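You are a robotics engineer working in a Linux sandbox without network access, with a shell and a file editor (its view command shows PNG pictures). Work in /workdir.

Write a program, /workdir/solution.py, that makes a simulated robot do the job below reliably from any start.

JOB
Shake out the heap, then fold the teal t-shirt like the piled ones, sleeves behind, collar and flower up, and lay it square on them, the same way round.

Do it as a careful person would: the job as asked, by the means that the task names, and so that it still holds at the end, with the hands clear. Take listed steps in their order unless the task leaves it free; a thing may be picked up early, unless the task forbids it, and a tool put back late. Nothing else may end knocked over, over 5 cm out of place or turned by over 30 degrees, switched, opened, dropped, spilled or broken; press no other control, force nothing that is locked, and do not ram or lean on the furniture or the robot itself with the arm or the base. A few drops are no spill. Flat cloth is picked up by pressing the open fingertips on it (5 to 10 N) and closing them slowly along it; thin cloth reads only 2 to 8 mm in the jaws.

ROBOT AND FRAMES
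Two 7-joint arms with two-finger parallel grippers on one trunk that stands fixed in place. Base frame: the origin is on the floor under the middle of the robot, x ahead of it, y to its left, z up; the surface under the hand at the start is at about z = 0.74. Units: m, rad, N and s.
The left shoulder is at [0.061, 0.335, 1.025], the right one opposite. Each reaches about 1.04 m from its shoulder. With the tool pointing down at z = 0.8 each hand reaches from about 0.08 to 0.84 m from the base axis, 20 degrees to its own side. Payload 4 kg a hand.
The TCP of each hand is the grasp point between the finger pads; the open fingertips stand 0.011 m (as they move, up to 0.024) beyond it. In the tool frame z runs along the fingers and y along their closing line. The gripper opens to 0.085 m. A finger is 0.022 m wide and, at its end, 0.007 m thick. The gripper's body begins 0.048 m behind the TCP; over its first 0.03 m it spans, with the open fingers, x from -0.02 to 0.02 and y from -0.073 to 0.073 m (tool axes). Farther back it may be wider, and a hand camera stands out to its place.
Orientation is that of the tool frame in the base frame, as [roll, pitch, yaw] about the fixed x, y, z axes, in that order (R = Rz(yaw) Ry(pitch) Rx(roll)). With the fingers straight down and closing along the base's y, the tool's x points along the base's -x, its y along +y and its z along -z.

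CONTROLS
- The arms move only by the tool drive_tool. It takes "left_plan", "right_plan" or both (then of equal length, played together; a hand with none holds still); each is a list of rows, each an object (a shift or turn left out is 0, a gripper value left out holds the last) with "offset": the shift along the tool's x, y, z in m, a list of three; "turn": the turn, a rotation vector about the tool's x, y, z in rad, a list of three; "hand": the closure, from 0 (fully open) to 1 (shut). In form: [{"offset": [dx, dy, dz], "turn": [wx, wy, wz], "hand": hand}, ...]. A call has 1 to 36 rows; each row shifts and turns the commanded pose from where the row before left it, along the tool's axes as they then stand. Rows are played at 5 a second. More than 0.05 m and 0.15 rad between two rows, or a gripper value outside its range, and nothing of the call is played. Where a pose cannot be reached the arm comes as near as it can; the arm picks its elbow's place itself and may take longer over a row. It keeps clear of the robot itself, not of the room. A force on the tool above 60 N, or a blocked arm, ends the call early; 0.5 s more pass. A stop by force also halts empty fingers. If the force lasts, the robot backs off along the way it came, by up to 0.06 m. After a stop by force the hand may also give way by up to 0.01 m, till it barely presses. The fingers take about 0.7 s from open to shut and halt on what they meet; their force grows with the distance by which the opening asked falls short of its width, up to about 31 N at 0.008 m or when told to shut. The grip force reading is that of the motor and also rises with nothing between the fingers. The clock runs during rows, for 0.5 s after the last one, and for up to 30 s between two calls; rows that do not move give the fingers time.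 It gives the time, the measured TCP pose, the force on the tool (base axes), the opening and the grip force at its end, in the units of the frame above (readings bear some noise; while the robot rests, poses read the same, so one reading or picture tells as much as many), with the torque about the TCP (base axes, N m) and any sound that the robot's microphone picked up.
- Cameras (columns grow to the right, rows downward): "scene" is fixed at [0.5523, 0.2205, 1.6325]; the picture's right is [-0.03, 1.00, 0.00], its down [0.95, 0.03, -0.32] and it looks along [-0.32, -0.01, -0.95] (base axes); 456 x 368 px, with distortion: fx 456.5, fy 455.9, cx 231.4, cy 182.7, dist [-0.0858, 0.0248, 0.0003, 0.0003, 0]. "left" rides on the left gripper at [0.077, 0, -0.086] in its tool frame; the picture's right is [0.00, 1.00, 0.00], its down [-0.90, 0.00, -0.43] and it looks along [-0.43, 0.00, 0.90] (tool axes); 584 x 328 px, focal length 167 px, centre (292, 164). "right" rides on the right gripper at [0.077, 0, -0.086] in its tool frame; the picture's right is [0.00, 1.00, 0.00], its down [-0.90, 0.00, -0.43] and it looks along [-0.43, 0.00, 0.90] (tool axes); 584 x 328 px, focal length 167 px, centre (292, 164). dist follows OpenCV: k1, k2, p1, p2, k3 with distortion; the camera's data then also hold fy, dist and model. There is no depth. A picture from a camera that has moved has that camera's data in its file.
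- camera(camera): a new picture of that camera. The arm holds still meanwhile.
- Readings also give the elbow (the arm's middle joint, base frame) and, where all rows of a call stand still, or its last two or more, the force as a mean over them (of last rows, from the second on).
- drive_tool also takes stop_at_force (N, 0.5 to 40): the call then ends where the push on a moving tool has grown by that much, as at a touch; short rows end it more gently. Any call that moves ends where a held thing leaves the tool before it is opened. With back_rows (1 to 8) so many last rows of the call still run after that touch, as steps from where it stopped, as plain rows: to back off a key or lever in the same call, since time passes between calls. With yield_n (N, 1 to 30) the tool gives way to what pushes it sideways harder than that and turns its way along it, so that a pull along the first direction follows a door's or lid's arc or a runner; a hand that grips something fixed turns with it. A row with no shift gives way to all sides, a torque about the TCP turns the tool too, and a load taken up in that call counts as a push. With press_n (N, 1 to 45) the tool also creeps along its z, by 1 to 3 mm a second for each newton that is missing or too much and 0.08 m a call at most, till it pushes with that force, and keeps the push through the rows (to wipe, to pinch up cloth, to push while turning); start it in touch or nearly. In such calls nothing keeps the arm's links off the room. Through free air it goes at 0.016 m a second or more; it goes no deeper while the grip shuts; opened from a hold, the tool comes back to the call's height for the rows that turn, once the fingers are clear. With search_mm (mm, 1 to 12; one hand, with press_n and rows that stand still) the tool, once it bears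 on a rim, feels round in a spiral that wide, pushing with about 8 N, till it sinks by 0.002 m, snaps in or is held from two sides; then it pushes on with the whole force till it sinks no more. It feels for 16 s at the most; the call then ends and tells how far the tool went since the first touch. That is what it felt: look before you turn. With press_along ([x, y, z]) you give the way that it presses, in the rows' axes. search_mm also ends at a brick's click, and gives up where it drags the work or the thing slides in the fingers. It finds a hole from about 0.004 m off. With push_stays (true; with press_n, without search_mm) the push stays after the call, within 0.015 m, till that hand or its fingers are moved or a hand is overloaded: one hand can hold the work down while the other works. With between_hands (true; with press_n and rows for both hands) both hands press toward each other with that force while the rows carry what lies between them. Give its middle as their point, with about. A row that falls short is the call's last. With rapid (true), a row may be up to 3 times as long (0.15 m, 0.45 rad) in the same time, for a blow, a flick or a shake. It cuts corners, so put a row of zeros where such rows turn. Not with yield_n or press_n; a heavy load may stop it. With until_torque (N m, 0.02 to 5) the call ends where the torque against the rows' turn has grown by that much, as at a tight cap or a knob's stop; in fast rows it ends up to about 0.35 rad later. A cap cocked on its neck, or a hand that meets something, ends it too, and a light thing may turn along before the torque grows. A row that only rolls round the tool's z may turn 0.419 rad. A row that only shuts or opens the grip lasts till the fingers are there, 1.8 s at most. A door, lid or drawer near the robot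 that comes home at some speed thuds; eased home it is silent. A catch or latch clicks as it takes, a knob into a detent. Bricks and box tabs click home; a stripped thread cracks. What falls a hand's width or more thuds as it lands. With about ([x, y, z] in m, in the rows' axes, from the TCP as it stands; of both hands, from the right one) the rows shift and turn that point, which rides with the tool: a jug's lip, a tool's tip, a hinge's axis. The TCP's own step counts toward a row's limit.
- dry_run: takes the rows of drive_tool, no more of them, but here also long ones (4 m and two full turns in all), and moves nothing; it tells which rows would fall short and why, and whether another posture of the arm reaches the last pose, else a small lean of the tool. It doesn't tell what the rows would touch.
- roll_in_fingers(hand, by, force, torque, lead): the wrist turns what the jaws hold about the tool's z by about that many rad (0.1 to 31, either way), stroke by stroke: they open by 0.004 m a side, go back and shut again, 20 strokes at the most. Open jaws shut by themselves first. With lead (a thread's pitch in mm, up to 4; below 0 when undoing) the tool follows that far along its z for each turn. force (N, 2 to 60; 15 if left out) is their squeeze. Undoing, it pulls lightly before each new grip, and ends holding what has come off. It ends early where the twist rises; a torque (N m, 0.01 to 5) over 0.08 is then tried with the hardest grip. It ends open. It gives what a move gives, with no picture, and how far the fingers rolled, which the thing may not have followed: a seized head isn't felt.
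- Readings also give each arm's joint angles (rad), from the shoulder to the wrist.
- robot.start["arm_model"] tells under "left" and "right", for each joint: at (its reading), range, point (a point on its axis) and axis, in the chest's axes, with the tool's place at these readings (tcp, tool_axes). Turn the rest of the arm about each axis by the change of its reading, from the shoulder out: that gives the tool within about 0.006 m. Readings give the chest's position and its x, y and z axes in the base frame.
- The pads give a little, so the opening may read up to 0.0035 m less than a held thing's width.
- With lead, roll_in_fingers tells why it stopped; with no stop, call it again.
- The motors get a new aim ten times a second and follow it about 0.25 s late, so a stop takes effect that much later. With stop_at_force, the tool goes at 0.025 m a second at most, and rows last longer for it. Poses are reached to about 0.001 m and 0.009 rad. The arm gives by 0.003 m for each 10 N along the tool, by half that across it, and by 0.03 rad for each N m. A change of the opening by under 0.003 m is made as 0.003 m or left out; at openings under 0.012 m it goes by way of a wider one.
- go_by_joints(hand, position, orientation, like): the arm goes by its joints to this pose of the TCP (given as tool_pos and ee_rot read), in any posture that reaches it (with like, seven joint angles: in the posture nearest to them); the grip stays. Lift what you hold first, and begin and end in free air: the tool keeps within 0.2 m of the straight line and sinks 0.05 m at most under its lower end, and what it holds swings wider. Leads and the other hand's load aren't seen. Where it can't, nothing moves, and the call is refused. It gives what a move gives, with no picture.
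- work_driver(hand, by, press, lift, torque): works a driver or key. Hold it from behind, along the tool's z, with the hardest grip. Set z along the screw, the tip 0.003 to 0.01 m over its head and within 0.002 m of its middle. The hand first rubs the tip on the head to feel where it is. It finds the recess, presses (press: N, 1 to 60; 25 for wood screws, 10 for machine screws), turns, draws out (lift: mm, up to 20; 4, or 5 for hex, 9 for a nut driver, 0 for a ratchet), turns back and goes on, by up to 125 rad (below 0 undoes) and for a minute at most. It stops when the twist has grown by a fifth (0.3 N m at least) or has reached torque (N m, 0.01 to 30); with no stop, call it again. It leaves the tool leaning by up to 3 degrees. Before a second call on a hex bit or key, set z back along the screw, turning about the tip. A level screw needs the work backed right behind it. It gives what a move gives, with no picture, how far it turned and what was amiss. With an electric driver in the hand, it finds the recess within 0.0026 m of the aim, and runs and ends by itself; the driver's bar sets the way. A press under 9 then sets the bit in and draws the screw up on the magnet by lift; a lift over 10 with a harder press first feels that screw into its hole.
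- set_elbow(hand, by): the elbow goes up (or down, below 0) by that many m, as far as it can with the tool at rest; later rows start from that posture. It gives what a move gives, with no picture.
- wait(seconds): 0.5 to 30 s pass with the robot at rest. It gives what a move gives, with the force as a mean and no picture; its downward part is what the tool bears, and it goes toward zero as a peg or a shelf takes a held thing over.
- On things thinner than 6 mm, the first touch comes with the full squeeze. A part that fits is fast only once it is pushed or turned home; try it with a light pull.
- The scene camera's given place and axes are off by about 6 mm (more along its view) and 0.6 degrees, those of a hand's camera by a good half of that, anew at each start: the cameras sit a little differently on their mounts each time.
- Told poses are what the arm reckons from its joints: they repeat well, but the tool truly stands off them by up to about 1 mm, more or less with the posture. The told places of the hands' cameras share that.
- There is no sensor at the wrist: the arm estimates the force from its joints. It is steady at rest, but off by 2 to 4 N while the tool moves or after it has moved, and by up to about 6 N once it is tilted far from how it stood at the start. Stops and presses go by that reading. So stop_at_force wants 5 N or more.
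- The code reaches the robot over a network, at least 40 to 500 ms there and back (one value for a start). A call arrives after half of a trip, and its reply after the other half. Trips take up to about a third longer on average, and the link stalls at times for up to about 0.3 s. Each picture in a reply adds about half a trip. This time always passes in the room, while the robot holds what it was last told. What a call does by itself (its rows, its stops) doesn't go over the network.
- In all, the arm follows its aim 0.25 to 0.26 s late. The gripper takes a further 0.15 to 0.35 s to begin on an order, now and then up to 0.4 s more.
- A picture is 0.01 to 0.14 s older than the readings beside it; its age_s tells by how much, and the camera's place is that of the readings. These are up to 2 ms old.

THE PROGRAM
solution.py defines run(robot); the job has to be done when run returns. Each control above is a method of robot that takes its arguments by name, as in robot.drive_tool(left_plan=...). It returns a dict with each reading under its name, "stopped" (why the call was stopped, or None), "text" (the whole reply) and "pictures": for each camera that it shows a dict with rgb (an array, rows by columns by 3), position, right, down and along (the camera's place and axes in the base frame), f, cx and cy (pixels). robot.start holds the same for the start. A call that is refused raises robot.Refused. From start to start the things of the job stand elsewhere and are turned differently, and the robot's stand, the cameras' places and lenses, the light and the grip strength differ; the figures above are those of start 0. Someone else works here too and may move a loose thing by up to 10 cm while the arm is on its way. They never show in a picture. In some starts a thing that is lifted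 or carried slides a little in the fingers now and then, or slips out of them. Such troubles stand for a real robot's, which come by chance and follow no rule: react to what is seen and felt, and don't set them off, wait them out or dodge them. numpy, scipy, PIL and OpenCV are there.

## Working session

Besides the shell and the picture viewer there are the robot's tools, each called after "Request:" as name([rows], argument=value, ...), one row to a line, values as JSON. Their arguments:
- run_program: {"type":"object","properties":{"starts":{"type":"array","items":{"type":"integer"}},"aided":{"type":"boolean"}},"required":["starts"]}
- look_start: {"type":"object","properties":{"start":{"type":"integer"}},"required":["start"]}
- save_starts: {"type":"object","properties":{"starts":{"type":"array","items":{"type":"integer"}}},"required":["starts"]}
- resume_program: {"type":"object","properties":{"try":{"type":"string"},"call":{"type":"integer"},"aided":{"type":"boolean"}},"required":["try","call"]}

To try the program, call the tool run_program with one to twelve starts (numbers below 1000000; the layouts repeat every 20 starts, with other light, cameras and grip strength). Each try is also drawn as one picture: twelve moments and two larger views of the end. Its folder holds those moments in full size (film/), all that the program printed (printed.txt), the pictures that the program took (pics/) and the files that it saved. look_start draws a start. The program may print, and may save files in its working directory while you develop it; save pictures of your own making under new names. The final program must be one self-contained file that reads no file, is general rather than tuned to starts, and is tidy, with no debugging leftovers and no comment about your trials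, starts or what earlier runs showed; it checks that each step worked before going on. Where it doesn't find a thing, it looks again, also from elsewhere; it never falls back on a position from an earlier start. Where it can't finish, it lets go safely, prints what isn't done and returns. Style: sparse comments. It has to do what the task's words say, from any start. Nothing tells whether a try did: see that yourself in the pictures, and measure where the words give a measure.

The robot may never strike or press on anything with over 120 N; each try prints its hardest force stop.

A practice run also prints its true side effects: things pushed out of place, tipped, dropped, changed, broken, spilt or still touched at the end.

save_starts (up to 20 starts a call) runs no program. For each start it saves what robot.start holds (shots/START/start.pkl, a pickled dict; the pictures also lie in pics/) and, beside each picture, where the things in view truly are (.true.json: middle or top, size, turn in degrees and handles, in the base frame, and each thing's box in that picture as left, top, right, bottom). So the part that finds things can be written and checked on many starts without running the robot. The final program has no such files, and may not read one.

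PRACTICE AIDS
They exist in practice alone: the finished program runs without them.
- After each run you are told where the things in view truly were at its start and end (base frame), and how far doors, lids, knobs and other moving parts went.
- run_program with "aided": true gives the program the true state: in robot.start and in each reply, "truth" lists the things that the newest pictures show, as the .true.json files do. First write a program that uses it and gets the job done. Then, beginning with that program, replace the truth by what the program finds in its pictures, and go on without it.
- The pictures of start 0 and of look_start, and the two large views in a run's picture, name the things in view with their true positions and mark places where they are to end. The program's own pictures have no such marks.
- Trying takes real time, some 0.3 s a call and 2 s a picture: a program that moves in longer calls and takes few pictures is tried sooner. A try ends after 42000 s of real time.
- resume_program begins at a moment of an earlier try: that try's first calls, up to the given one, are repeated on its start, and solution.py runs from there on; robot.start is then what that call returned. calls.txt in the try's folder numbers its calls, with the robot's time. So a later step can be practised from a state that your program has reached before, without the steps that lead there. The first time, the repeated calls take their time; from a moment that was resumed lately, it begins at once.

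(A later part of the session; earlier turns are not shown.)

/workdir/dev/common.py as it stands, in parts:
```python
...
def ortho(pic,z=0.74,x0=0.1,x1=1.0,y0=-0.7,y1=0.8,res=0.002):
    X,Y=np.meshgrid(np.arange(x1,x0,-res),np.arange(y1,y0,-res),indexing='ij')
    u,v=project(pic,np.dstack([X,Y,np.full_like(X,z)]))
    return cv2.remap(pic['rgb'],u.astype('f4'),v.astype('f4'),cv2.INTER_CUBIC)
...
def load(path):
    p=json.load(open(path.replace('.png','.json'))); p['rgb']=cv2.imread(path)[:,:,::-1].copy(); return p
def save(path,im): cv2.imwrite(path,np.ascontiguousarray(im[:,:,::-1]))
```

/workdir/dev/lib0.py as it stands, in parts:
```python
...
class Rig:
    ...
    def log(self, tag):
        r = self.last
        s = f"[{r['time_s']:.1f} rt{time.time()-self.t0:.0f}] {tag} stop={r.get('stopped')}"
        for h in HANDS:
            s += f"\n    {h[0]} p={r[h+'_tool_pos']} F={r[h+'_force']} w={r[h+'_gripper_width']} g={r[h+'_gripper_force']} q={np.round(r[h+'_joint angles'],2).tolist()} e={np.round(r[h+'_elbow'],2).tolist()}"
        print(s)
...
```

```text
 [0.337, 0.386, 0.744], [0.486, 0.218, 0.748]], 'top_z': 0.851, 'own_corners': [[0.359, 0.331, 0.741], [0.431, 0.34, 0.741], [0.487, 0.237, 0.741], [0.383, 0.412, 0.741]], 'lies_open': 0.2, 'neck': [0.522, 0.313, 0.745]}
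   truth a {'centre': [0.438, 0.335, 0.772], 'corners': [[0.537, 0.291, 0.742], [0.368, 0.435, 0.744], [0.337, 0.386, 0.744], [0.486, 0.218, 0.748]], 'top_z': 0.851, 'own_corners': [[0.359, 0.331, 0.741], [0.431, 0.34, 0.741], [0.487, 0.237, 0.741], [0.383, 0.412, 0.741]], 'lies_open': 0.2, 'neck': [0.522, 0.313, 0.745]}
[5.4 rt19] low stop=None
    l p=[0.6195, 0.4006, 0.7805] F=[1.4, 0.5, 1.6] w=0.0425 g=0.1 q=[-0.48, 1.0, -0.69, 1.37, 0.68, 1.02, -0.49] e=[0.37, 0.5, 1.25]
    r p=[0.4697, -0.2, 1.0001] F=[-0.3, 1.9, 1.5] w=0.0853 g=0.1 q=[0.82, 0.38, 0.73, 1.63, -0.26, 1.23, 0.1] e=[0.17, -0.22, 1.42]
[7.4 rt24] touch stop=stopped in row 6 (left hand): the force on the tool changed by as much as was asked; the commanded pose now lies on the row's line, as far along as the tool got
    l p=[0.6197, 0.4006, 0.7623] F=[-1.4, 0.1, 2.4] w=0.0425 g=0.1 q=[-0.47, 1.03, -0.67, 1.38, 0.69, 0.97, -0.5] e=[0.38, 0.5, 1.25]
    r p=[0.4698, -0.1999, 1.0001] F=[-0.4, 1.9, 1.3] w=0.0853 g=0.1 q=[0.82, 0.38, 0.72, 1.63, -0.26, 1.23, 0.1] e=[0.17, -0.22, 1.42]
[15.3 rt44] pinch stop=None
    l p=[0.6211, 0.4005, 0.7642] F=[-0.8, 0.3, 5.8] w=0.0 g=7.8 q=[-0.47, 1.02, -0.66, 1.39, 0.7, 0.96, -0.5] e=[0.38, 0.5, 1.25]
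    r p=[0.4698, -0.2, 1.0001] F=[-0.5, 2.1, 1.3] w=0.0853 g=0.0 q=[0.82, 0.38, 0.72, 1.63, -0.26, 1.23, 0.1] e=[0.17, -0.22, 1.42]
time_s: 15.3
left_tool_pos: [0.6211, 0.4005, 0.7642]
left_ee_rot: [-3.141, -0.009, 0.143]
left_force: [-0.8, 0.3, 5.8]
left_mean force: [-1.35, 0.16, 6.89]
left_ft_torque: [-0.24, -0.13, 0.0]
left_gripper_width: 0.0
left_gripper_force: 7.8
left_joint angles: [-0.466, 1.021, -0.663, 1.388, 0.695, 0.9
[16.7 rt48] up stop=None
    l p=[0.6197, 0.4004, 0.8971] F=[1.4, 0.8, 0.5] w=0.0 g=7.6 q=[-0.49, 0.86, -0.76, 1.26, 0.58, 1.24, -0.41] e=[0.33, 0.49, 1.3]
    r p=[0.4699, -0.1999, 1.0] F=[-0.2, 1.9, 1.5] w=0.0853 g=0.1 q=[0.82, 0.38, 0.72, 1.63, -0.26, 1.23, 0.1] e=[0.17, -0.22, 1.42]
   truth b {'centre': [0.438, 0.335, 0.772], 'corners': [[0.537, 0.291, 0.742], [0.368, 0.435, 0.744], [0.337, 0.386, 0.744], [0.486, 0.218, 0.748]], 'top_z': 0.851, 'own_corners': [[0.359, 0.331, 0.741], [0.431, 0.34, 0.741], [0.487, 0.237, 0.741], [0.383, 0.412, 0.741]], 'lies_open': 0.2, 'neck': [0.522, 0.313, 0.745]}
T1 07:59:41

start 14: the program ran to its end; ended at 16 s after 9 calls; force stops 0; side effects: none; picture: runs/004_start14/film.png
truly, at the start (base frame, m): teal t-shirt middle [0.432, 0.317, 0.772], its own corners (two of the hem, then the upper outer ends) [[0.511, 0.321, 0.741], [0.439, 0.312, 0.741], [0.383, 0.415, 0.741], [0.487, 0.24, 0.741]], the middle of its top edge [0.348, 0.339, 0.745], 20% lying open; folded teal t-shirt middle [0.399, -0.221, 0.78], turned -89.0 degrees; folded teal t-shirt middle [0.398, -0.229, 0.759], turned -91.0 degrees; pile board middle [0.398, -0.226, 0.744], turned -90.0 degrees
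truly, at the end (base frame, m): teal t-shirt middle [0.432, 0.317, 0.772], its own corners (two of the hem, then the upper outer ends) [[0.511, 0.321, 0.741], [0.439, 0.312, 0.741], [0.383, 0.415, 0.741], [0.487, 0.24, 0.741]], the middle of its top edge [0.348, 0.339, 0.745], 20% lying open; folded teal t-shirt middle [0.399, -0.221, 0.78], turned -89.0 degrees; folded teal t-shirt middle [0.398, -0.229, 0.759], turned -91.0 degrees; pile board middle [0.398, -0.226, 0.744], turned -90.0 degrees; guest towel middle [0.754, -0.436, 0.756], its own corners [[0.629, -0.364, 0.741], [0.631, -0.535, 0.741], [0.672, -0.55, 0.741], [0.661, -0.346, 0.741]], 30% lying open
2], [0.503, 0.217, 0.744]], 'top_z': 0.851, 'own_corners': [[0.511, 0.321, 0.741], [0.439, 0.312, 0.741], [0.383, 0.415, 0.741], [0.487, 0.24, 0.741]], 'lies_open': 0.2, 'neck': [0.348, 0.339, 0.745]}
   truth a {'centre': [0.432, 0.317, 0.772], 'corners': [[0.533, 0.265, 0.744], [0.385, 0.434, 0.748], [0.334, 0.361, 0.742], [0.503, 0.217, 0.744]], 'top_z': 0.851, 'own_corners': [[0.511, 0.321, 0.741], [0.439, 0.312, 0.741], [0.383, 0.415, 0.741], [0.487, 0.24, 0.741]], 'lies_open': 0.2, 'neck': [0.348, 0.339, 0.745]}
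[4.8 rt13] low stop=None
    l p=[0.6198, 0.3993, 0.7806] F=[0.5, -0.2, 0.4] w=0.0426 g=0.1 q=[-0.45, 0.99, -0.64, 1.37, 0.63, 0.99, -0.46] e=[0.37, 0.49, 1.26]
    r p=[0.47, -0.1999, 1.0003] F=[-0.8, -1.1, 0.1] w=0.0851 g=0.1 q=[0.78, 0.37, 0.67, 1.63, -0.24, 1.23, 0.08] e=[0.17, -0.22, 1.42]
[6.7 rt17] touch stop=stopped in row 7 (left hand): the force on the tool changed by as much as was asked; the commanded pose now lies on the row's line, as far along as the tool got
    l p=[0.6209, 0.3989, 0.7618] F=[-0.8, -1.1, 1.3] w=0.0429 g=0.1 q=[-0.44, 1.01, -0.61, 1.39, 0.64, 0.95, -0.48] e=[0.38, 0.49, 1.25]
    r p=[0.47, -0.1999, 1.0002] F=[-0.5, -0.7, -0.1] w=0.0851 g=0.0 q=[0.78, 0.37, 0.67, 1.63, -0.24, 1.23, 0.08] e=[0.17, -0.22, 1.42]
[14.5 rt33] pinch stop=None
    l p=[0.622, 0.4006, 0.7637] F=[1.0, 1.1, 6.8] w=0.0 g=1.3 q=[-0.44, 1.01, -0.61, 1.38, 0.64, 0.94, -0.47] e=[0.38, 0.49, 1.25]
    r p=[0.4699, -0.2, 1.0003] F=[-0.5, -0.4, 0.0] w=0.0851 g=0.1 q=[0.78, 0.37, 0.67, 1.63, -0.24, 1.23, 0.08] e=[0.17, -0.22, 1.42]
time_s: 14.5
left_tool_pos: [0.622, 0.4006, 0.7637]
left_ee_rot: [3.138, -0.007, 0.146]
left_force: [1.0, 1.1, 6.8]
left_mean force: [0.45, 0.54, 6.85]
left_ft_torque: [0.24, 0.31, -0.02]
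left_gripper_width: 0.0
left_gripper_force: 1.3
left_joint angles: [-0.443, 1.007, -0.611, 1.382, 0.639, 0.944, 
[15.7 rt36] up stop=None
    l p=[0.6192, 0.3991, 0.8961] F=[0.7, -0.5, -1.0] w=0.0 g=2.0 q=[-0.47, 0.84, -0.7, 1.27, 0.53, 1.23, -0.38] e=[0.33, 0.48, 1.31]
    r p=[0.4701, -0.1999, 1.0001] F=[-0.6, -0.6, 0.0] w=0.0851 g=0.1 q=[0.78, 0.37, 0.67, 1.63, -0.24, 1.23, 0.08] e=[0.17, -0.22, 1.42]
   truth b {'centre': [0.432, 0.317, 0.772], 'corners': [[0.533, 0.265, 0.744], [0.385, 0.434, 0.748], [0.334, 0.361, 0.742], [0.503, 0.217, 0.744]], 'top_z': 0.851, 'own_corners': [[0.511, 0.321, 0.741], [0.439, 0.312, 0.741], [0.383, 0.415, 0.741], [0.487, 0.24, 0.741]], 'lies_open': 0.2, 'neck': [0.348, 0.339, 0.745]}
T1 08:00:08

start 19: the program ran to its end; ended at 14 s after 9 calls; force stops 0; side effects: none; picture: runs/004_start19/film.png
truly, at the start (base frame, m): teal t-shirt middle [0.435, 0.339, 0.775], its own corners (two of the hem, then the upper outer ends) [[0.442, 0.383, 0.741], [0.462, 0.333, 0.742], [0.444, 0.223, 0.741], [0.377, 0.379, 0.741]], the middle of its top edge [0.434, 0.31, 0.797], 18% lying open; folded teal t-shirt middle [0.418, -0.231, 0.78], turned -97.0 degrees
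truly, at the end (base frame, m): teal t-shirt middle [0.435, 0.339, 0.775], its own corners (two of the hem, then the upper outer ends) [[0.442, 0.383, 0.741], [0.462, 0.333, 0.742], [0.444, 0.223, 0.741], [0.377, 0.379, 0.741]], the middle of its top edge [0.434, 0.31, 0.797], 18% lying open; folded teal t-shirt middle [0.418, -0.231, 0.78], turned -97.0 degrees; folded teal t-shirt middle [0.416, -0.245, 0.759], turned -100.0 degrees; pile board middle [0.416, -0.236, 0.744], turned -98.0 degrees; guest towel middle [0.754, -0.436, 0.756], its own corners [[0.629, -0.364, 0.741], [0.631, -0.535, 0.741], [0.672, -0.55, 0.741], [0.661, -0.346, 0.741]], 30% lying open
.432, 0.747], [0.331, 0.348, 0.747], [0.441, 0.219, 0.751]], 'top_z': 0.857, 'own_corners': [[0.442, 0.383, 0.741], [0.462, 0.333, 0.742], [0.444, 0.223, 0.741], [0.377, 0.379, 0.741]], 'lies_open': 0.18, 'neck': [0.434, 0.31, 0.797]}
   truth a {'centre': [0.435, 0.339, 0.775], 'corners': [[0.541, 0.31, 0.742], [0.436, 0.432, 0.747], [0.331, 0.348, 0.747], [0.441, 0.219, 0.751]], 'top_z': 0.857, 'own_corners': [[0.442, 0.383, 0.741], [0.462, 0.333, 0.742], [0.444, 0.223, 0.741], [0.377, 0.379, 0.741]], 'lies_open': 0.18, 'neck': [0.434, 0.31, 0.797]}
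[5.8 rt16] low stop=None
    l p=[0.6198, 0.4, 0.7806] F=[1.9, 0.2, 0.4] w=0.0424 g=0.0 q=[-0.49, 1.02, -0.72, 1.36, 0.7, 1.03, -0.5] e=[0.37, 0.5, 1.25]
    r p=[0.47, -0.1999, 1.0] F=[1.5, 0.9, 0.0] w=0.0852 g=0.1 q=[0.9, 0.4, 0.86, 1.63, -0.32, 1.25, 0.16] e=[0.17, -0.2, 1.41]
[7.9 rt20] touch stop=stopped in row 6 (left hand): the force on the tool changed by as much as was asked; the commanded pose now lies on the row's line, as far along as the tool got
    l p=[0.6195, 0.4008, 0.7621] F=[0.9, 0.4, 0.5] w=0.0424 g=0.0 q=[-0.48, 1.03, -0.69, 1.39, 0.72, 0.98, -0.52] e=[0.38, 0.5, 1.24]
    r p=[0.47, -0.1997, 1.0002] F=[1.2, 1.7, 0.7] w=0.0852 g=0.0 q=[0.9, 0.4, 0.86, 1.63, -0.32, 1.25, 0.16] e=[0.17, -0.2, 1.41]
[11.5 rt29] pinch stop=None
    l p=[0.6206, 0.4003, 0.7637] F=[-2.5, -0.3, 7.9] w=0.0 g=9.8 q=[-0.48, 1.03, -0.69, 1.38, 0.72, 0.98, -0.52] e=[0.38, 0.5, 1.24]
    r p=[0.4698, -0.1999, 1.0002] F=[1.4, 1.8, 0.6] w=0.0852 g=0.1 q=[0.9, 0.4, 0.86, 1.63, -0.32, 1.25, 0.16] e=[0.17, -0.2, 1.41]
time_s: 11.5
left_tool_pos: [0.6206, 0.4003, 0.7637]
left_ee_rot: [-3.141, -0.005, 0.14]
left_force: [-2.5, -0.3, 7.9]
left_mean force: [-0.99, -1.0, 6.51]
left_ft_torque: [-0.07, 0.12, 0.07]
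left_gripper_width: 0.0
left_gripper_force: 9.8
left_joint angles: [-0.478, 1.031, -0.691, 1.384, 0.721, 0.9
[13.7 rt34] up stop=None
    l p=[0.6191, 0.3998, 0.894] F=[1.2, -1.5, -0.7] w=0.0 g=9.3 q=[-0.5, 0.86, -0.78, 1.27, 0.6, 1.25, -0.44] e=[0.34, 0.49, 1.3]
    r p=[0.47, -0.1997, 1.0002] F=[1.5, 2.6, 0.1] w=0.0852 g=0.1 q=[0.9, 0.4, 0.86, 1.63, -0.32, 1.25, 0.16] e=[0.17, -0.2, 1.41]
   truth b {'centre': [0.435, 0.339, 0.775], 'corners': [[0.541, 0.31, 0.742], [0.436, 0.432, 0.747], [0.331, 0.348, 0.747], [0.441, 0.219, 0.751]], 'top_z': 0.857, 'own_corners': [[0.442, 0.383, 0.741], [0.462, 0.333, 0.742], [0.444, 0.223, 0.741], [0.377, 0.379, 0.741]], 'lies_open': 0.18, 'neck': [0.434, 0.31, 0.797]}
T1 08:00:03
```

```bash
cd /workdir; grep -h T0 runs/004_start*/printed.txt | tr '\n' ' '; python3 - <<'E'
import sys; sys.path.insert(0,'/workdir/dev')
from common import *
a=[load(f'runs/004_start{i}/a_{c}.png')['rgb'] for i in (0,3) for c in ('left','right')]
top=np.vstack([np.hstack(a[:2]),np.hstack(a[2:])])
o=[ortho(load(f'runs/004_start{i}/a_right.png'),0.79,0.28,0.60,y-0.146,y+0.146,0.001)[:320,:292] for i,y in ((0,-0.136),(3,-0.251),(9,-0.308),(14,-0.221))]
save('/tmp/a.png',np.vstack([top,np.hstack(o)]))
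E
```

```text
T0 07:58:50 2 T0 07:58:48 2 T0 07:59:30 2 T0 07:59:27 2 T0 07:59:25 2 T0 07:58:50 2 T0 07:58:46 2 T0 07:59:30 2 T0 07:59:28 2 T0 07:58:45 2 T0 07:59:30 2 T0 07:58:51 2 
```

View /tmp/a.png

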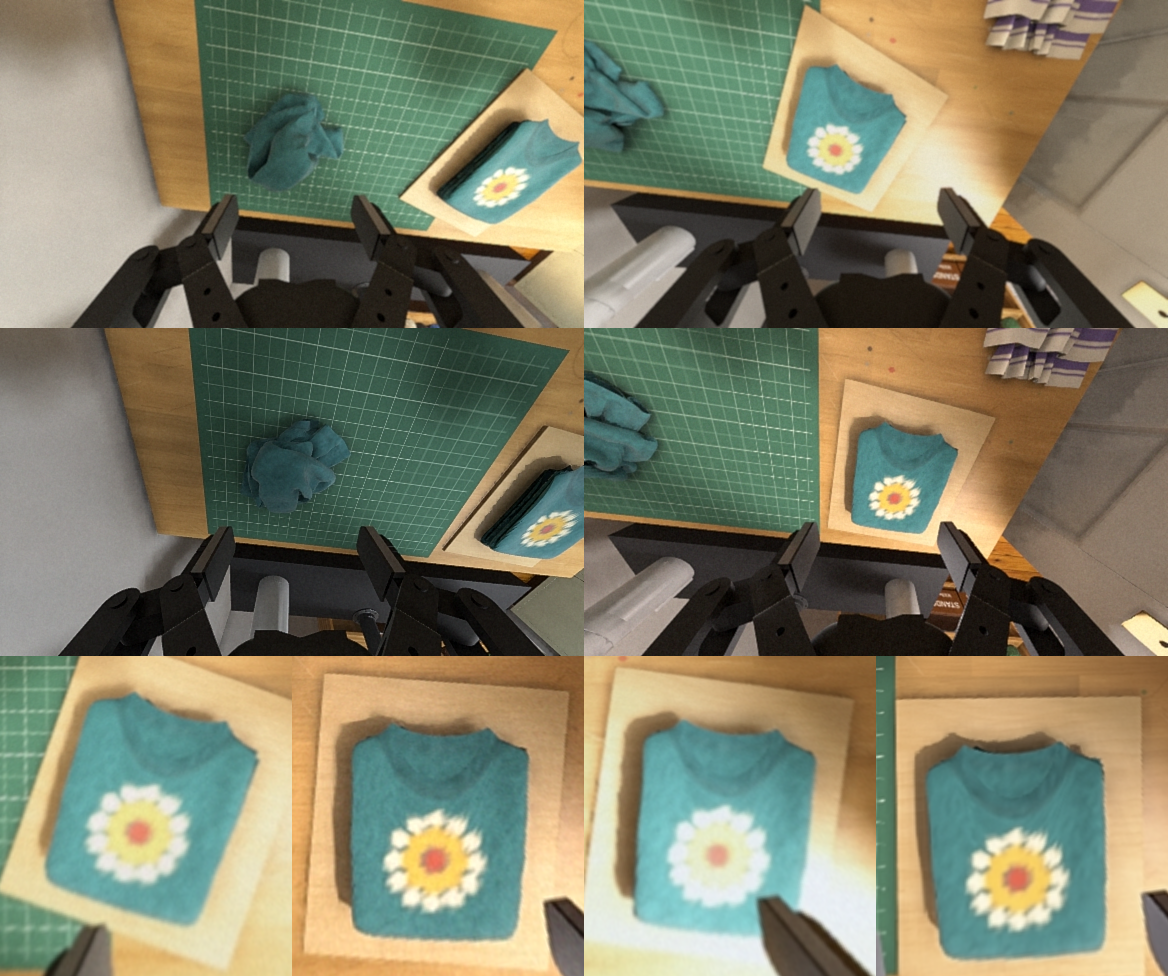

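```bash
cd /workdir; cat > dev/base.py <<'E'
import cv2
import numpy as np
from scipy import ndimage
from scipy.spatial.transform import Rotation as Rot

TABLE = 0.74
HANDS = ("left", "right")
OTHER = {"left": "right", "right": "left"}
SHOULDER = {"left": np.array([0.06, 0.333, 1.025]), "right": np.array([0.06, -0.333, 1.025])}
WRIST = 0.31
REACH = 0.70
LENS = np.array([0.077, 0.0, -0.086])
FINGERTIP = 0.023
CELL = 0.002
X_MAX, Y_MAX = 1.0, 0.68
MAP_SHAPE = (400, 620)


def unit(v):
    v = np.asarray(v, float)
    return v / max(np.linalg.norm(v), 1e-9)


def heading(v):
    return float(np.arctan2(v[1], v[0]))


def toward(angle):
    return np.array([np.cos(angle), np.sin(angle)])


def wrap(angle, period=2 * np.pi):
    return (angle + period / 2) % period - period / 2


def above(xy, height):
    return np.array([xy[0], xy[1], TABLE + height])


def project(pic, points):
    d = np.asarray(points, np.float32) - np.asarray(pic["position"], np.float32)
    x, y, z = (d @ np.asarray(pic[k], np.float32) for k in ("right", "down", "along"))
    ahead = z > 1e-3
    z = np.maximum(z, 1e-3)
    x, y = x / z, y / z
    if pic.get("dist") is not None:
        k1, k2, p1, p2, k3 = (float(k) for k in pic["dist"])
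        r2 = np.minimum(x * x + y * y, 1.0)
        gain = 1 + r2 * (k1 + r2 * (k2 + r2 * k3))
        x, y = (x * gain + 2 * p1 * x * y + p2 * (r2 + 2 * x * x),
                y * gain + 2 * p2 * x * y + p1 * (r2 + 2 * y * y))
    u = pic["f"] * x + pic["cx"]
    v = pic.get("fy", pic["f"]) * y + pic["cy"]
    return np.where(ahead, u, -1e4).astype(np.float32), np.where(ahead, v, -1e4).astype(np.float32)


def cell_to_xy(cells):
    return np.array([X_MAX, Y_MAX]) - np.asarray(cells, float) * CELL


def xy_to_cell(xy):
    return (np.array([X_MAX, Y_MAX]) - np.asarray(xy, float)) / CELL


MAP_XY = cell_to_xy(np.moveaxis(np.indices(MAP_SHAPE), 0, -1)).astype(np.float32)


def to_map(pic, image, height):
    u, v = project(pic, np.dstack([MAP_XY, np.full(MAP_SHAPE, TABLE + height, np.float32)]))
    return cv2.remap(image.astype(np.float32), u, v, cv2.INTER_LINEAR)


def chroma(pic):
    light = np.log(cv2.GaussianBlur(pic["rgb"].astype(np.float32), (0, 0), 1.0) + 4)
    return light[..., 2] - light[..., 1], light[..., 1] - light[..., 0]


def mat_colour(pic):
    blue, green = chroma(pic)
    mat = (green > 0.22) & (pic["rgb"][..., 1] > 50)
    return float(np.percentile(blue[mat], 35)), float(np.median(green[mat]))


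def teal(pic, mat):
    blue, green = chroma(pic)
    mask = ((blue - mat[0] > 0.09) & (green - mat[1] > -0.13)).astype(np.uint8)
    return cv2.morphologyEx(mask, cv2.MORPH_OPEN, np.ones((3, 3), np.uint8))


def blobs(mask, least):
    mask = cv2.morphologyEx(mask.astype(np.uint8), cv2.MORPH_CLOSE, np.ones((3, 3), np.uint8))
    count, labels, stats, _ = cv2.connectedComponentsWithStats(mask)
    order = sorted(range(1, count), key=lambda i: -stats[i, cv2.CC_STAT_AREA])
    return [ndimage.binary_fill_holes(labels == i) for i in order if stats[i, cv2.CC_STAT_AREA] >= least]


def tool_axes(hand, position, facing, tilt=None):
    """Fingers down, camera on the side `facing`, leaning away from the shoulder as far as reach needs."""
    out = np.asarray(position, float) - SHOULDER[hand]
    azimuth, radius = heading(out), np.hypot(out[0], out[1])
    if tilt is None:
        tilt = float(np.clip((position[2] - 0.98) * 2.8, 0.0, 1.2))
    while tilt < 1.4 and np.hypot(radius - WRIST * np.sin(tilt), out[2] + WRIST * np.cos(tilt)) > REACH:
        tilt += 0.02
    lean = Rot.from_rotvec(tilt * np.array([np.sin(azimuth), -np.cos(azimuth), 0.0]))
    return (lean * Rot.from_euler("z", facing)).as_matrix() @ np.diag([1.0, -1.0, -1.0])


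def azimuth(hand, xy):
    return heading(np.asarray(xy)[:2] - SHOULDER[hand][:2])


def easy_facing(hand, xy, angle):
    """Of the two equal jaw directions, the one nearer the middle of the wrist's range."""
    middle = azimuth(hand, xy)
    return middle + wrap(angle - middle, np.pi)


class Arms:
    def __init__(self, robot):
        self.robot = robot
        self.state = robot.start
        self.facing = {h: heading(self.axes(h)[:, 0]) for h in HANDS}
        for h in HANDS:
            middle = azimuth(h, self.position(h))
            self.facing[h] = middle + (self.facing[h] - middle) % (2 * np.pi)

    def position(self, hand):
        return np.array(self.state[hand + "_tool_pos"], float)

    def axes(self, hand):
        return Rot.from_euler("xyz", self.state[hand + "_ee_rot"]).as_matrix()

    def width(self, hand):
        return self.state[hand + "_gripper_width"]

    def call(self, control, **arguments):
        self.state = getattr(self.robot, control)(**arguments)
        return self.state

    def play(self, paths, **options):
        count = max(len(path) for path in paths.values())
        for first in range(0, count, 36):
            plans = {}
            for hand, path in paths.items():
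                p, axes = self.position(hand), self.axes(hand)
                rows = []
                for k in range(first, min(count, first + 36)):
                    q, next_axes, closure = path[min(k, len(path) - 1)]
                    row = {"offset": (axes.T @ (q - p)).tolist(),
                           "turn": Rot.from_matrix(axes.T @ next_axes).as_rotvec().tolist()}
                    if closure is not None:
                        row["hand"] = float(closure)
                    rows.append(row)
                    p, axes = q, next_axes
                plans[hand + "_plan"] = rows
            if self.call("drive_tool", **plans, **options)["stopped"]:
                return False
        return True

    def move(self, routes, step=0.07, turn=0.24, **options):
        """routes: hand -> list of waypoints, dicts of p, facing, tilt, closure, step; played together."""
        routes = {h: r if isinstance(r, list) else [r] for h, r in routes.items()}
        now = {h: (self.position(h), self.axes(h), self.facing[h]) for h in routes}
        paths = {h: [] for h in routes}
        for k in range(max(len(r) for r in routes.values())):
            legs, count = {}, 1
            for hand, route in routes.items():
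                way = route[min(k, len(route) - 1)]
                p, axes, facing = now[hand]
                q, next_facing = np.asarray(way.get("p", p), float), way.get("facing", facing)
                next_axes = way.get("axes")
                if next_axes is None:
                    next_axes = tool_axes(hand, q, next_facing, way.get("tilt"))
                spin = next_facing - facing
                lean = Rot.from_matrix(next_axes @ Rot.from_euler("z", spin).as_matrix() @ axes.T).as_rotvec()
                count = max(count, int(np.ceil(np.linalg.norm(q - p) / way.get("step", step))),
                            int(np.ceil(np.hypot(spin, np.linalg.norm(lean)) / turn)))
                legs[hand] = (q, lean, spin, way.get("closure"))
                now[hand] = (p, axes, facing), (q, next_axes, next_facing)
            for hand, (q, lean, spin, closure) in legs.items():
                (p, axes, _), now[hand] = now[hand]
                for t in np.arange(1, count + 1) / count:
                    turned = Rot.from_rotvec(lean * t).as_matrix() @ axes @ Rot.from_euler("z", -spin * t).as_matrix()
                    paths[hand].append((p + (q - p) * t, turned, closure))
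        for hand in routes:
            self.facing[hand] = now[hand][2]
        if step > 0.05 or turn > 0.15:
            options["rapid"] = True
        return self.play(paths, **options)

    def look(self, camera):
        return self.robot.camera(camera=camera)["pictures"][camera]
E
cat > dev/dbg.py <<'E'
import json, time
class Spy:
    """Development wrapper: logs every call to log.txt."""
    def __init__(self, robot):
        self._r = robot; self.start = robot.start; self.Refused = robot.Refused
        self._n = 0; self._t0 = time.time(); self._f = open("log.txt", "a", buffering=1); self.truth = None; self.tag = ""
        self._truth(robot.start)
    def note(self, *a):
        self._f.write("# " + " ".join(str(np.round(x, 3).tolist()) if isinstance(x, (np.ndarray, float)) else str(x) for x in a) + "\n")
    def _truth(self, r):
        for t in r.get("truth", []) or []:
            if t["name"] == "teal t-shirt": self.truth = t; return t
    def __getattr__(self, name):
        def call(**kw):
            r = getattr(self._r, name)(**kw); self._n += 1
            s = f"{self._n} t={r.get('time_s')} rt={time.time()-self._t0:.0f} {name} "
            if name == "camera":
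                cam = kw["camera"]; pic = r["pictures"][cam]; fn = f"c{self._n:03d}_{cam}"
                cv2.imwrite(fn + ".png", np.ascontiguousarray(pic["rgb"][:, :, ::-1]))
                meta = {k: (v.tolist() if hasattr(v, "tolist") else v) for k, v in pic.items() if k != "rgb"}
                t = self._truth(r); meta["truth"] = r.get("truth"); meta["tag"] = self.tag
                meta["hands"] = getattr(self, "_hands", None)
                json.dump(meta, open(fn + ".json", "w"))
                s += cam + " " + self.tag
                if t: s += f" own={t['own_corners']} neck={t.get('neck')} open={t['lies_open']} top={t['top_z']}"
            else:
                s += " ".join(f"{k}={len(v) if k.endswith('plan') else v}" for k, v in kw.items() if k not in ("like", "position", "orientation"))
                if r.get("stopped"): s += " STOP " + r["stopped"][:90]
                extra = [l for l in r["text"].split("\n") if not l.startswith(("time_s", "left_", "right_", "left joints", "right joints", "chest"))]
                if extra: s += " || " + " | ".join(extra)[:300]
                if "left_tool_pos" in r:
                    self._hands = {h: [r[h + "_tool_pos"], r[h + "_ee_rot"], r[h + "_gripper_width"]] for h in HANDS}
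                    for h in HANDS:
                        if h + "_plan" in kw or kw.get("hand") == h or name == "wait":
                            s += f"\n      {h[0]} p={np.round(r[h+'_tool_pos'],3).tolist()} F={r[h+'_force']} w={r[h+'_gripper_width']} g={r[h+'_gripper_force']} q={np.round(r[h+'_joint angles'],1).tolist()} e={np.round(r[h+'_elbow'],2).tolist()}"
            self._f.write(s + "\n")
            return r
        return call
E
cat > /tmp/t.py <<'E'
import sys; sys.path.insert(0,'/workdir/dev')
from base import *
from common import load, save
import pickle, time
rows=[]
for i in (0,1,2,3,4,5,6,7,8,9,14,19):
    s=pickle.load(open(f'/workdir/shots/{i}/start.pkl','rb'))
    r=[]
    for c in ('left','right','scene'):
        t=time.process_time()
        mat=mat_colour(s['pictures'][c]); p=load(f'/workdir/runs/004_start{i}/a_{c}.png')
        m=to_map(p,teal(p,mat),0.01)>0.5
        bs=blobs(m,1000)
        t=time.process_time()-t
        im=to_map(p,p['rgb'],0.01).astype('u1')
        for b in bs:
            cs,_=cv2.findContours(b.astype('u1'),cv2.RETR_EXTERNAL,cv2.CHAIN_APPROX_NONE); cv2.drawContours(im,cs,-1,(255,0,0),1)
        r.append(im[190:380,80:260] if c!='right' else im[190:380,330:560])
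    rows.append(np.hstack(r))
print(t)
save('/tmp/a.png',np.vstack([np.hstack(rows[i:i+3]) for i in range(0,12,3)]))
E
python3 /tmp/t.py
```

```text
0.020187985000000186
```

View /tmp/a.png

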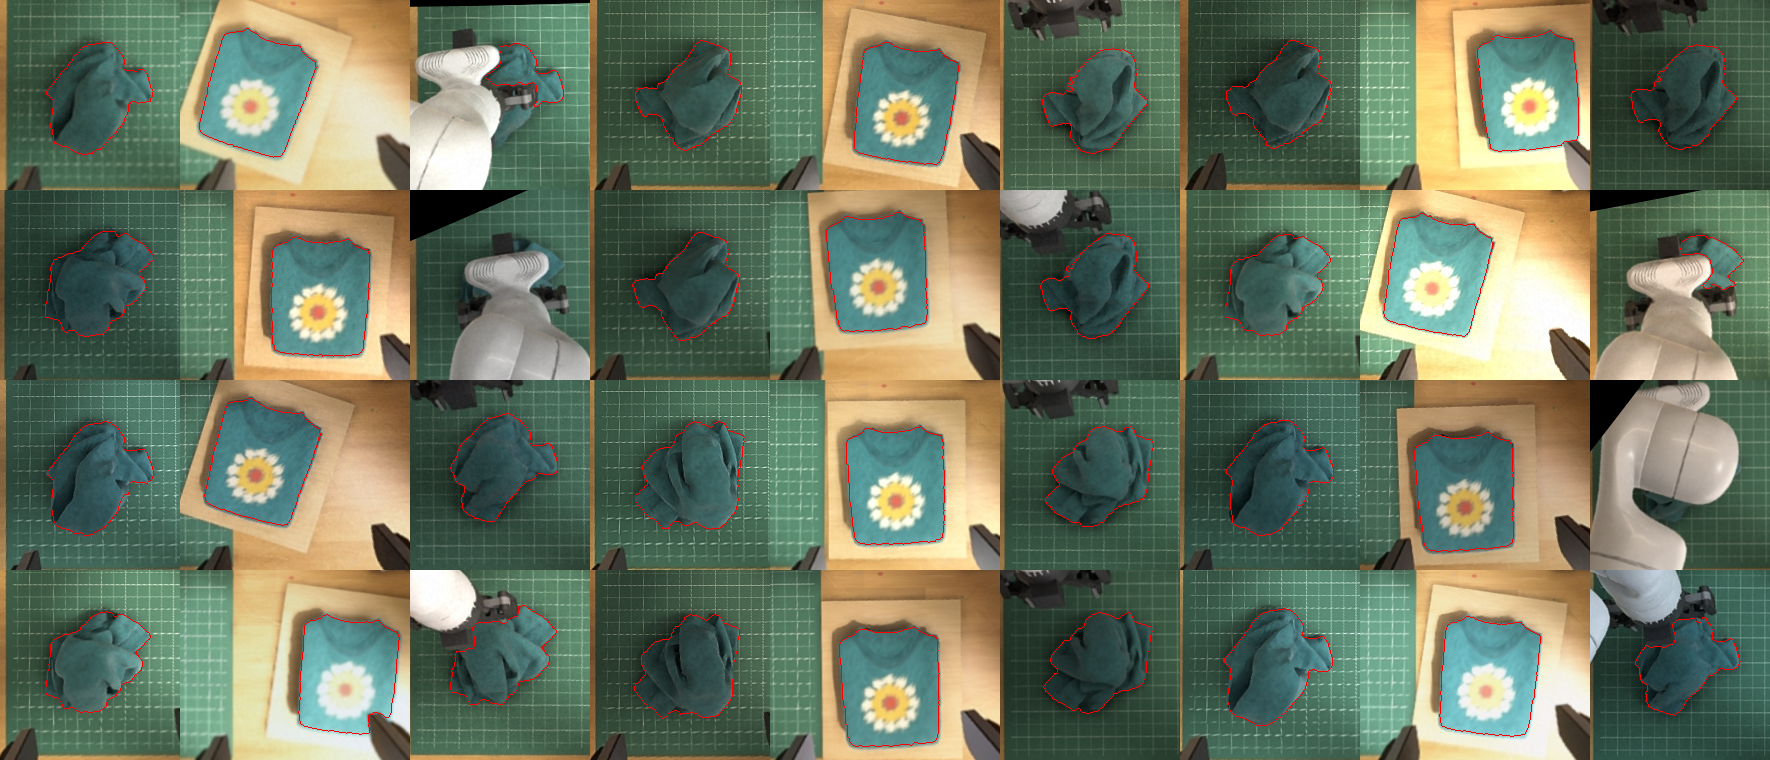

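```bash
cd /workdir; cat > dev/e3.py <<'E'
def disc(radius):
    n = 2 * int(radius / CELL) + 1
    return cv2.getStructuringElement(cv2.MORPH_ELLIPSE, (n, n))

class Job:
    def __init__(self, robot):
        self.robot = robot
        self.arms = Arms(robot)
        self.mat = {c: mat_colour(p) for c, p in robot.start["pictures"].items()}
        self.var = int(robot.start["left_tool_pos"][0] * 1e4) % 2

    def look(self, cam, tag):
        self.robot.tag = tag
        return self.arms.look(cam)

    def cloth(self, cam, near, tag, height=0.008):
        pic = self.look(cam, tag)
        found = blobs(to_map(pic, teal(pic, self.mat[cam]), height) > 0.5, 400)
        return min(found, key=lambda b: np.linalg.norm(MAP_XY[b] - near, axis=1).min())

    def pinch(self, spots, opening=0.06):
        a = self.arms
        c = 1 - opening / 0.085
        a.move({h: [dict(p=above(xy, 0.10), facing=f, closure=c), dict(p=above(xy, FINGERTIP + 0.006), step=0.04)] for h, (xy, f) in spots.items()})
        steps = [c, c, c] + list(np.linspace(c, 1, 6)[1:]) + [1, 1]
        rows = [{"offset": [0.0006 * (-1) ** i, 0, 0], "hand": float(v)} for i, v in enumerate(steps)]
        a.call("drive_tool", **{h + "_plan": rows for h in spots}, press_n=7)

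    def hang(self, h, tag):
        a, o = self.arms, OTHER[h]
        side = 1 if o == "left" else -1
        spot = np.array([0.62, 0.06, 1.40])
        axes = Rot.from_euler("x", -side * 0.6).as_matrix() @ np.diag([1.0, -1, -1])
        eye = np.array([0.50, 0.06 + side * 0.31, 0.96])
        up = a.position(h) + [0, 0, 0.2]
        a.move({h: [dict(p=up), dict(p=spot, facing=azimuth(h, spot))], o: [dict(p=(a.position(o) + eye) / 2 + [0, 0, 0.05], closure=0), dict(p=eye, axes=axes, facing=0.0)]})
        self.look(o, tag + " before shake")
        R = a.axes(h)
        path = []
        for i in range(3):
            path += [(spot + [0.07, 0, 0.0], R, None), (spot + [-0.07, 0, 0.0], R, None)]
        a.play({h: path + [(spot, R, None)]}, rapid=True)
        pic = self.look(o, tag + " hanging")
        normal = unit((spot - pic["position"])[:2])
        across = np.array([-normal[1], normal[0], 0])
        s, z = np.meshgrid(np.arange(-0.25, 0.25, 0.004), np.arange(0, 0.66, 0.004))
        u, v = project(pic, spot + s[..., None] * across - z[..., None] * np.array([0, 0, 1.0]))
        found = blobs(cv2.remap(teal(pic, self.mat[o]), u, v, cv2.INTER_NEAREST), 30)
        found = sorted(found, key=lambda b: z[b].min() + np.abs(s[b]).min())
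        length = float(z[found[0]].max()) if found else 0.3
        self.robot.note("length", length)
        return length

    def hand_over(self, h, length, tag):
        a, o = self.arms, OTHER[h]
        tip, way = (np.array([0.46, 0.15]), toward(0.8)) if h == "left" else (np.array([0.42, 0.34]), toward(-0.8))
        rise = np.sqrt(max((length - 0.17) ** 2 - 0.16 ** 2, 0.08 ** 2))
        f = heading(way)
        a.move({h: [dict(p=above(tip - 0.02 * way, length + 0.03)), dict(p=above(tip + 0.33 * way, rise), step=0.05)],
                o: [dict(p=above(tip - 0.2 * way, 0.27), facing=f), dict(p=above(tip - 0.07 * way, 0.22), tilt=0.25)]})
        b = self.cloth(o, tip + 0.1 * way, tag + " laid")
        xy = MAP_XY[b]
        depth = xy @ way
        end = xy[depth < depth.min() + 0.004].mean(0)
        mid = xy[np.linalg.norm(xy - end, axis=1) < 0.06].mean(0)
        inward = unit(mid - end)
        self.robot.note("tip", end, inward)
        self.pinch({o: (end + 0.022 * inward, easy_facing(o, end, heading(inward)))})
        self.look(o, tag + " pinched")

    def stretch(self, start, centre, z, tag):
        a = self.arms
        def at(d): return {h: dict(p=np.array([centre[0], centre[1] + s * d / 2, z]), facing=-s * np.pi / 2) for h, s in (("left", 1), ("right", -1))}
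        a.move(at(start))
        a.move(at(0.66), step=0.005, turn=0.1, stop_at_force=5)
        d = np.linalg.norm(a.position("left") - a.position("right"))
        self.robot.note("stretched", d)
        d -= 0.02
        paths = {}
        for h, s in (("left", 1), ("right", -1)):
            p = np.array([centre[0], centre[1] + s * d / 2, z]); R = a.axes(h)
            paths[h] = [(p + [dx, 0, 0], R, None) for dx in (0.06, -0.06, 0.06, -0.06, 0)]
        a.play(paths, rapid=True)
        self.look("scene", tag + " held"); self.look("left", tag + " held")
        return d

    def lay(self, d, x0, x1, top, tag):
        a = self.arms
        r = {}
        for h, s in (("left", 1), ("right", -1)):
            y = 0.29 + s * d / 2
            r[h] = [dict(p=above((x0, y), top)), dict(p=above((x1 - np.sign(x1 - x0) * 0.05, y), 0.06), step=0.05), dict(p=above((x1, y), 0.032), step=0.03)]
        a.move(r)
        a.call("drive_tool", left_plan=[{"hand": 0.4}], right_plan=[{"hand": 0.4}])
        a.move({"left": [dict(p=a.position("left") + [0, 0, 0.1]), dict(p=np.array([0.45, 0.36, 1.12]), facing=0.0, closure=0)],
                "right": [dict(p=a.position("right") + [0, 0, 0.1]), dict(p=np.array([0.45, 0.02, 1.12]), facing=0.0, closure=0)]})
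        self.look("right", tag + " down"); self.look("scene", tag + " down"); self.look("left", tag + " down")

def run(robot):
    robot = Spy(robot)
    j = Job(robot); a = j.arms
    p = np.array([0.38, 0.33, 1.1])
    rpy = Rot.from_matrix(tool_axes("left", p, 0.0, 0.2)).as_euler("xyz")
    a.call("go_by_joints", hand="left", position=p.tolist(), orientation=rpy.tolist(), like=[0.4, 0.1, 0.4, 1.7, 0.0, 1.2, 0.0])
    a.facing["left"] = 0.0
    a.move({"right": dict(p=np.array([0.45, -0.2, 1.05]), facing=0.0)}, turn=0.44)
    b = j.cloth("left", np.array([0.45, 0.33]), "heap")
    core = cv2.morphologyEx(b.astype(np.uint8), cv2.MORPH_OPEN, disc(0.05))
    out = cv2.distanceTransform(1 - core, cv2.DIST_L2, 5) * b
    end = MAP_XY[np.unravel_index(out.argmax(), out.shape)]
    xy = MAP_XY[b]
    inward = unit(xy[np.linalg.norm(xy - end, axis=1) < 0.05].mean(0) - end)
    robot.note("tip", end, inward)
    j.pinch({"left": (end + 0.022 * inward, easy_facing("left", end, heading(inward)))})
    j.look("left", "first pinch")
    n = j.hang("left", "1")
    j.hand_over("left", n, "1")
    a.call("drive_tool", left_plan=[{"hand": 0.0}])
    n = j.hang("right", "2")
    j.hand_over("right", n, "2")
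    d = j.stretch(n - 0.12, (0.50, 0.24), 1.2, "diag")
    j.lay(d, 0.33, 0.64, 0.38, "diag")
    own = np.array(robot.truth["own_corners"])[:, :2]; mid = np.array(robot.truth["centre"])[:2]
    ends = sorted([own[2], own[3]], key=lambda p: -p[1])
    spots = {}
    for h, e in zip(HANDS, ends):
        inward = unit(mid - e)
        spots[h] = (e + 0.022 * inward, easy_facing(h, e, heading(inward)))
    j.pinch(spots)
    d = j.stretch(0.36, (0.60, 0.24), 1.28, "sleeves")
    j.lay(d, 0.72, 0.28, 0.47, "flat")
E
cat dev/base.py dev/dbg.py dev/e3.py > solution.py
cat > dev/fake.py <<'E'
"""Kinematic stand-in for the robot: catches coding errors and row limits, checks reach."""
import sys, os, pickle, numpy as np, importlib.util, json
from scipy.spatial.transform import Rotation as Rot
class Fake:
    class Refused(Exception): pass
    def __init__(s, n=0):
        s.start = pickle.load(open(f'/workdir/shots/{n}/start.pkl','rb')); s.st = dict(s.start); s.t=0
        s.start['truth']=json.load(open(f'/workdir/shots/{n}/pics/000_left.true.json'))['things']
    def drive_tool(s, left_plan=None, right_plan=None, rapid=False, **kw):
        if left_plan and right_plan: assert len(left_plan)==len(right_plan)
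        s.st=dict(s.st)
        for h, plan in (('left',left_plan),('right',right_plan)):
            if not plan: continue
            assert 1<=len(plan)<=36
            p=np.array(s.st[h+'_tool_pos']); R=Rot.from_euler('xyz',s.st[h+'_ee_rot'])
            for r in plan:
                o=np.array(r.get('offset',[0,0,0.])); w=np.array(r.get('turn',[0,0,0.])); k=3 if rapid else 1
                assert np.linalg.norm(o)<=0.05*k and np.linalg.norm(w)<=0.15*k,(h,o,w)
                p=p+R.apply(o); R=R*Rot.from_rotvec(w)
                if 'hand' in r: assert 0<=r['hand']<=1; s.st[h+'_gripper_width']=max(0.004,0.085*(1-r['hand']))
                wr=p-0.31*R.as_matrix()[:,2]; d=np.linalg.norm(wr-[0.06,0.333 if h=='left' else -0.333,1.025])
                if d>0.715 or d<0.27 or wr[1]>0.59: print('  WARN',h,np.round(p,2),'wrist',np.round(wr,2),round(d,2))
            s.st[h+'_tool_pos']=p.tolist(); s.st[h+'_ee_rot']=R.as_euler('xyz').tolist()
        s.t+=0.2*len(left_plan or right_plan)+0.8; s.st['time_s']=round(s.t,1); s.st['text']=''; s.st['stopped']=None
        return s.st
    def go_by_joints(s,hand,position,orientation,like=None):
        s.st=dict(s.st); s.st[hand+'_tool_pos']=position; s.st[hand+'_ee_rot']=orientation; s.st['text']=''; return s.st
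    def wait(s,seconds): return s.st
    def set_elbow(s,hand,by): return s.st
    def camera(s,camera):
        s.t+=0.4
        return {'pictures':{camera:s.start['pictures'][camera]},'time_s':round(s.t,1),'truth':s.start['truth'],'text':''}
if __name__=='__main__':
    os.makedirs('/tmp/fake',exist_ok=True); os.chdir('/tmp/fake')
    if os.path.exists('log.txt'): os.remove('log.txt')
    sp=importlib.util.spec_from_file_location('sol','/workdir/solution.py'); m=importlib.util.module_from_spec(sp); sp.loader.exec_module(m)
    f=Fake(int(sys.argv[1]) if len(sys.argv)>1 else 0); m.run(f); print('time',f.t)
E
python3 dev/fake.py 2>&1 | tail -30
```

```text
  WARN left [0.53 0.61 0.87] wrist [0.51 0.59 1.18] 0.54
  WARN left [0.56 0.61 0.84] wrist [0.55 0.6  1.15] 0.57
  WARN left [0.59 0.61 0.8 ] wrist [0.59 0.61 1.11] 0.6
  WARN left [0.62 0.61 0.79] wrist [0.62 0.61 1.1 ] 0.62
  WARN left [0.64 0.61 0.77] wrist [0.64 0.61 1.08] 0.65
  WARN left [0.64 0.61 0.77] wrist [0.64 0.61 1.08] 0.65
  WARN left [0.64 0.61 0.82] wrist [0.64 0.61 1.13] 0.65
  WARN left [0.64 0.61 0.87] wrist [0.64 0.61 1.18] 0.66
  WARN left [0.43 0.61 0.9 ] wrist [0.38 0.59 1.21] 0.45
  WARN left [0.4  0.61 0.87] wrist [0.36 0.6  1.18] 0.43
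  WARN left [0.36 0.61 0.83] wrist [0.35 0.6  1.14] 0.41
  WARN left [0.33 0.61 0.8 ] wrist [0.33 0.61 1.11] 0.4
  WARN left [0.31 0.61 0.79] wrist [0.31 0.61 1.1 ] 0.38
  WARN left [0.28 0.61 0.77] wrist [0.28 0.61 1.08] 0.36
  WARN left [0.28 0.61 0.77] wrist [0.28 0.61 1.08] 0.36
  WARN left [0.28 0.61 0.82] wrist [0.28 0.61 1.13] 0.37
  WARN left [0.28 0.61 0.87] wrist [0.28 0.61 1.18] 0.39
time 83.39999999999999
```

```bash
cd /workdir; sed -i 's|y = 0.29 + s \* d / 2|y = min(0.29, 0.55 - d / 2) + s * d / 2|' dev/e3.py; cat dev/base.py dev/dbg.py dev/e3.py > solution.py; python3 dev/fake.py 2>&1 | tail -8
```

```text
time 83.19999999999999
```

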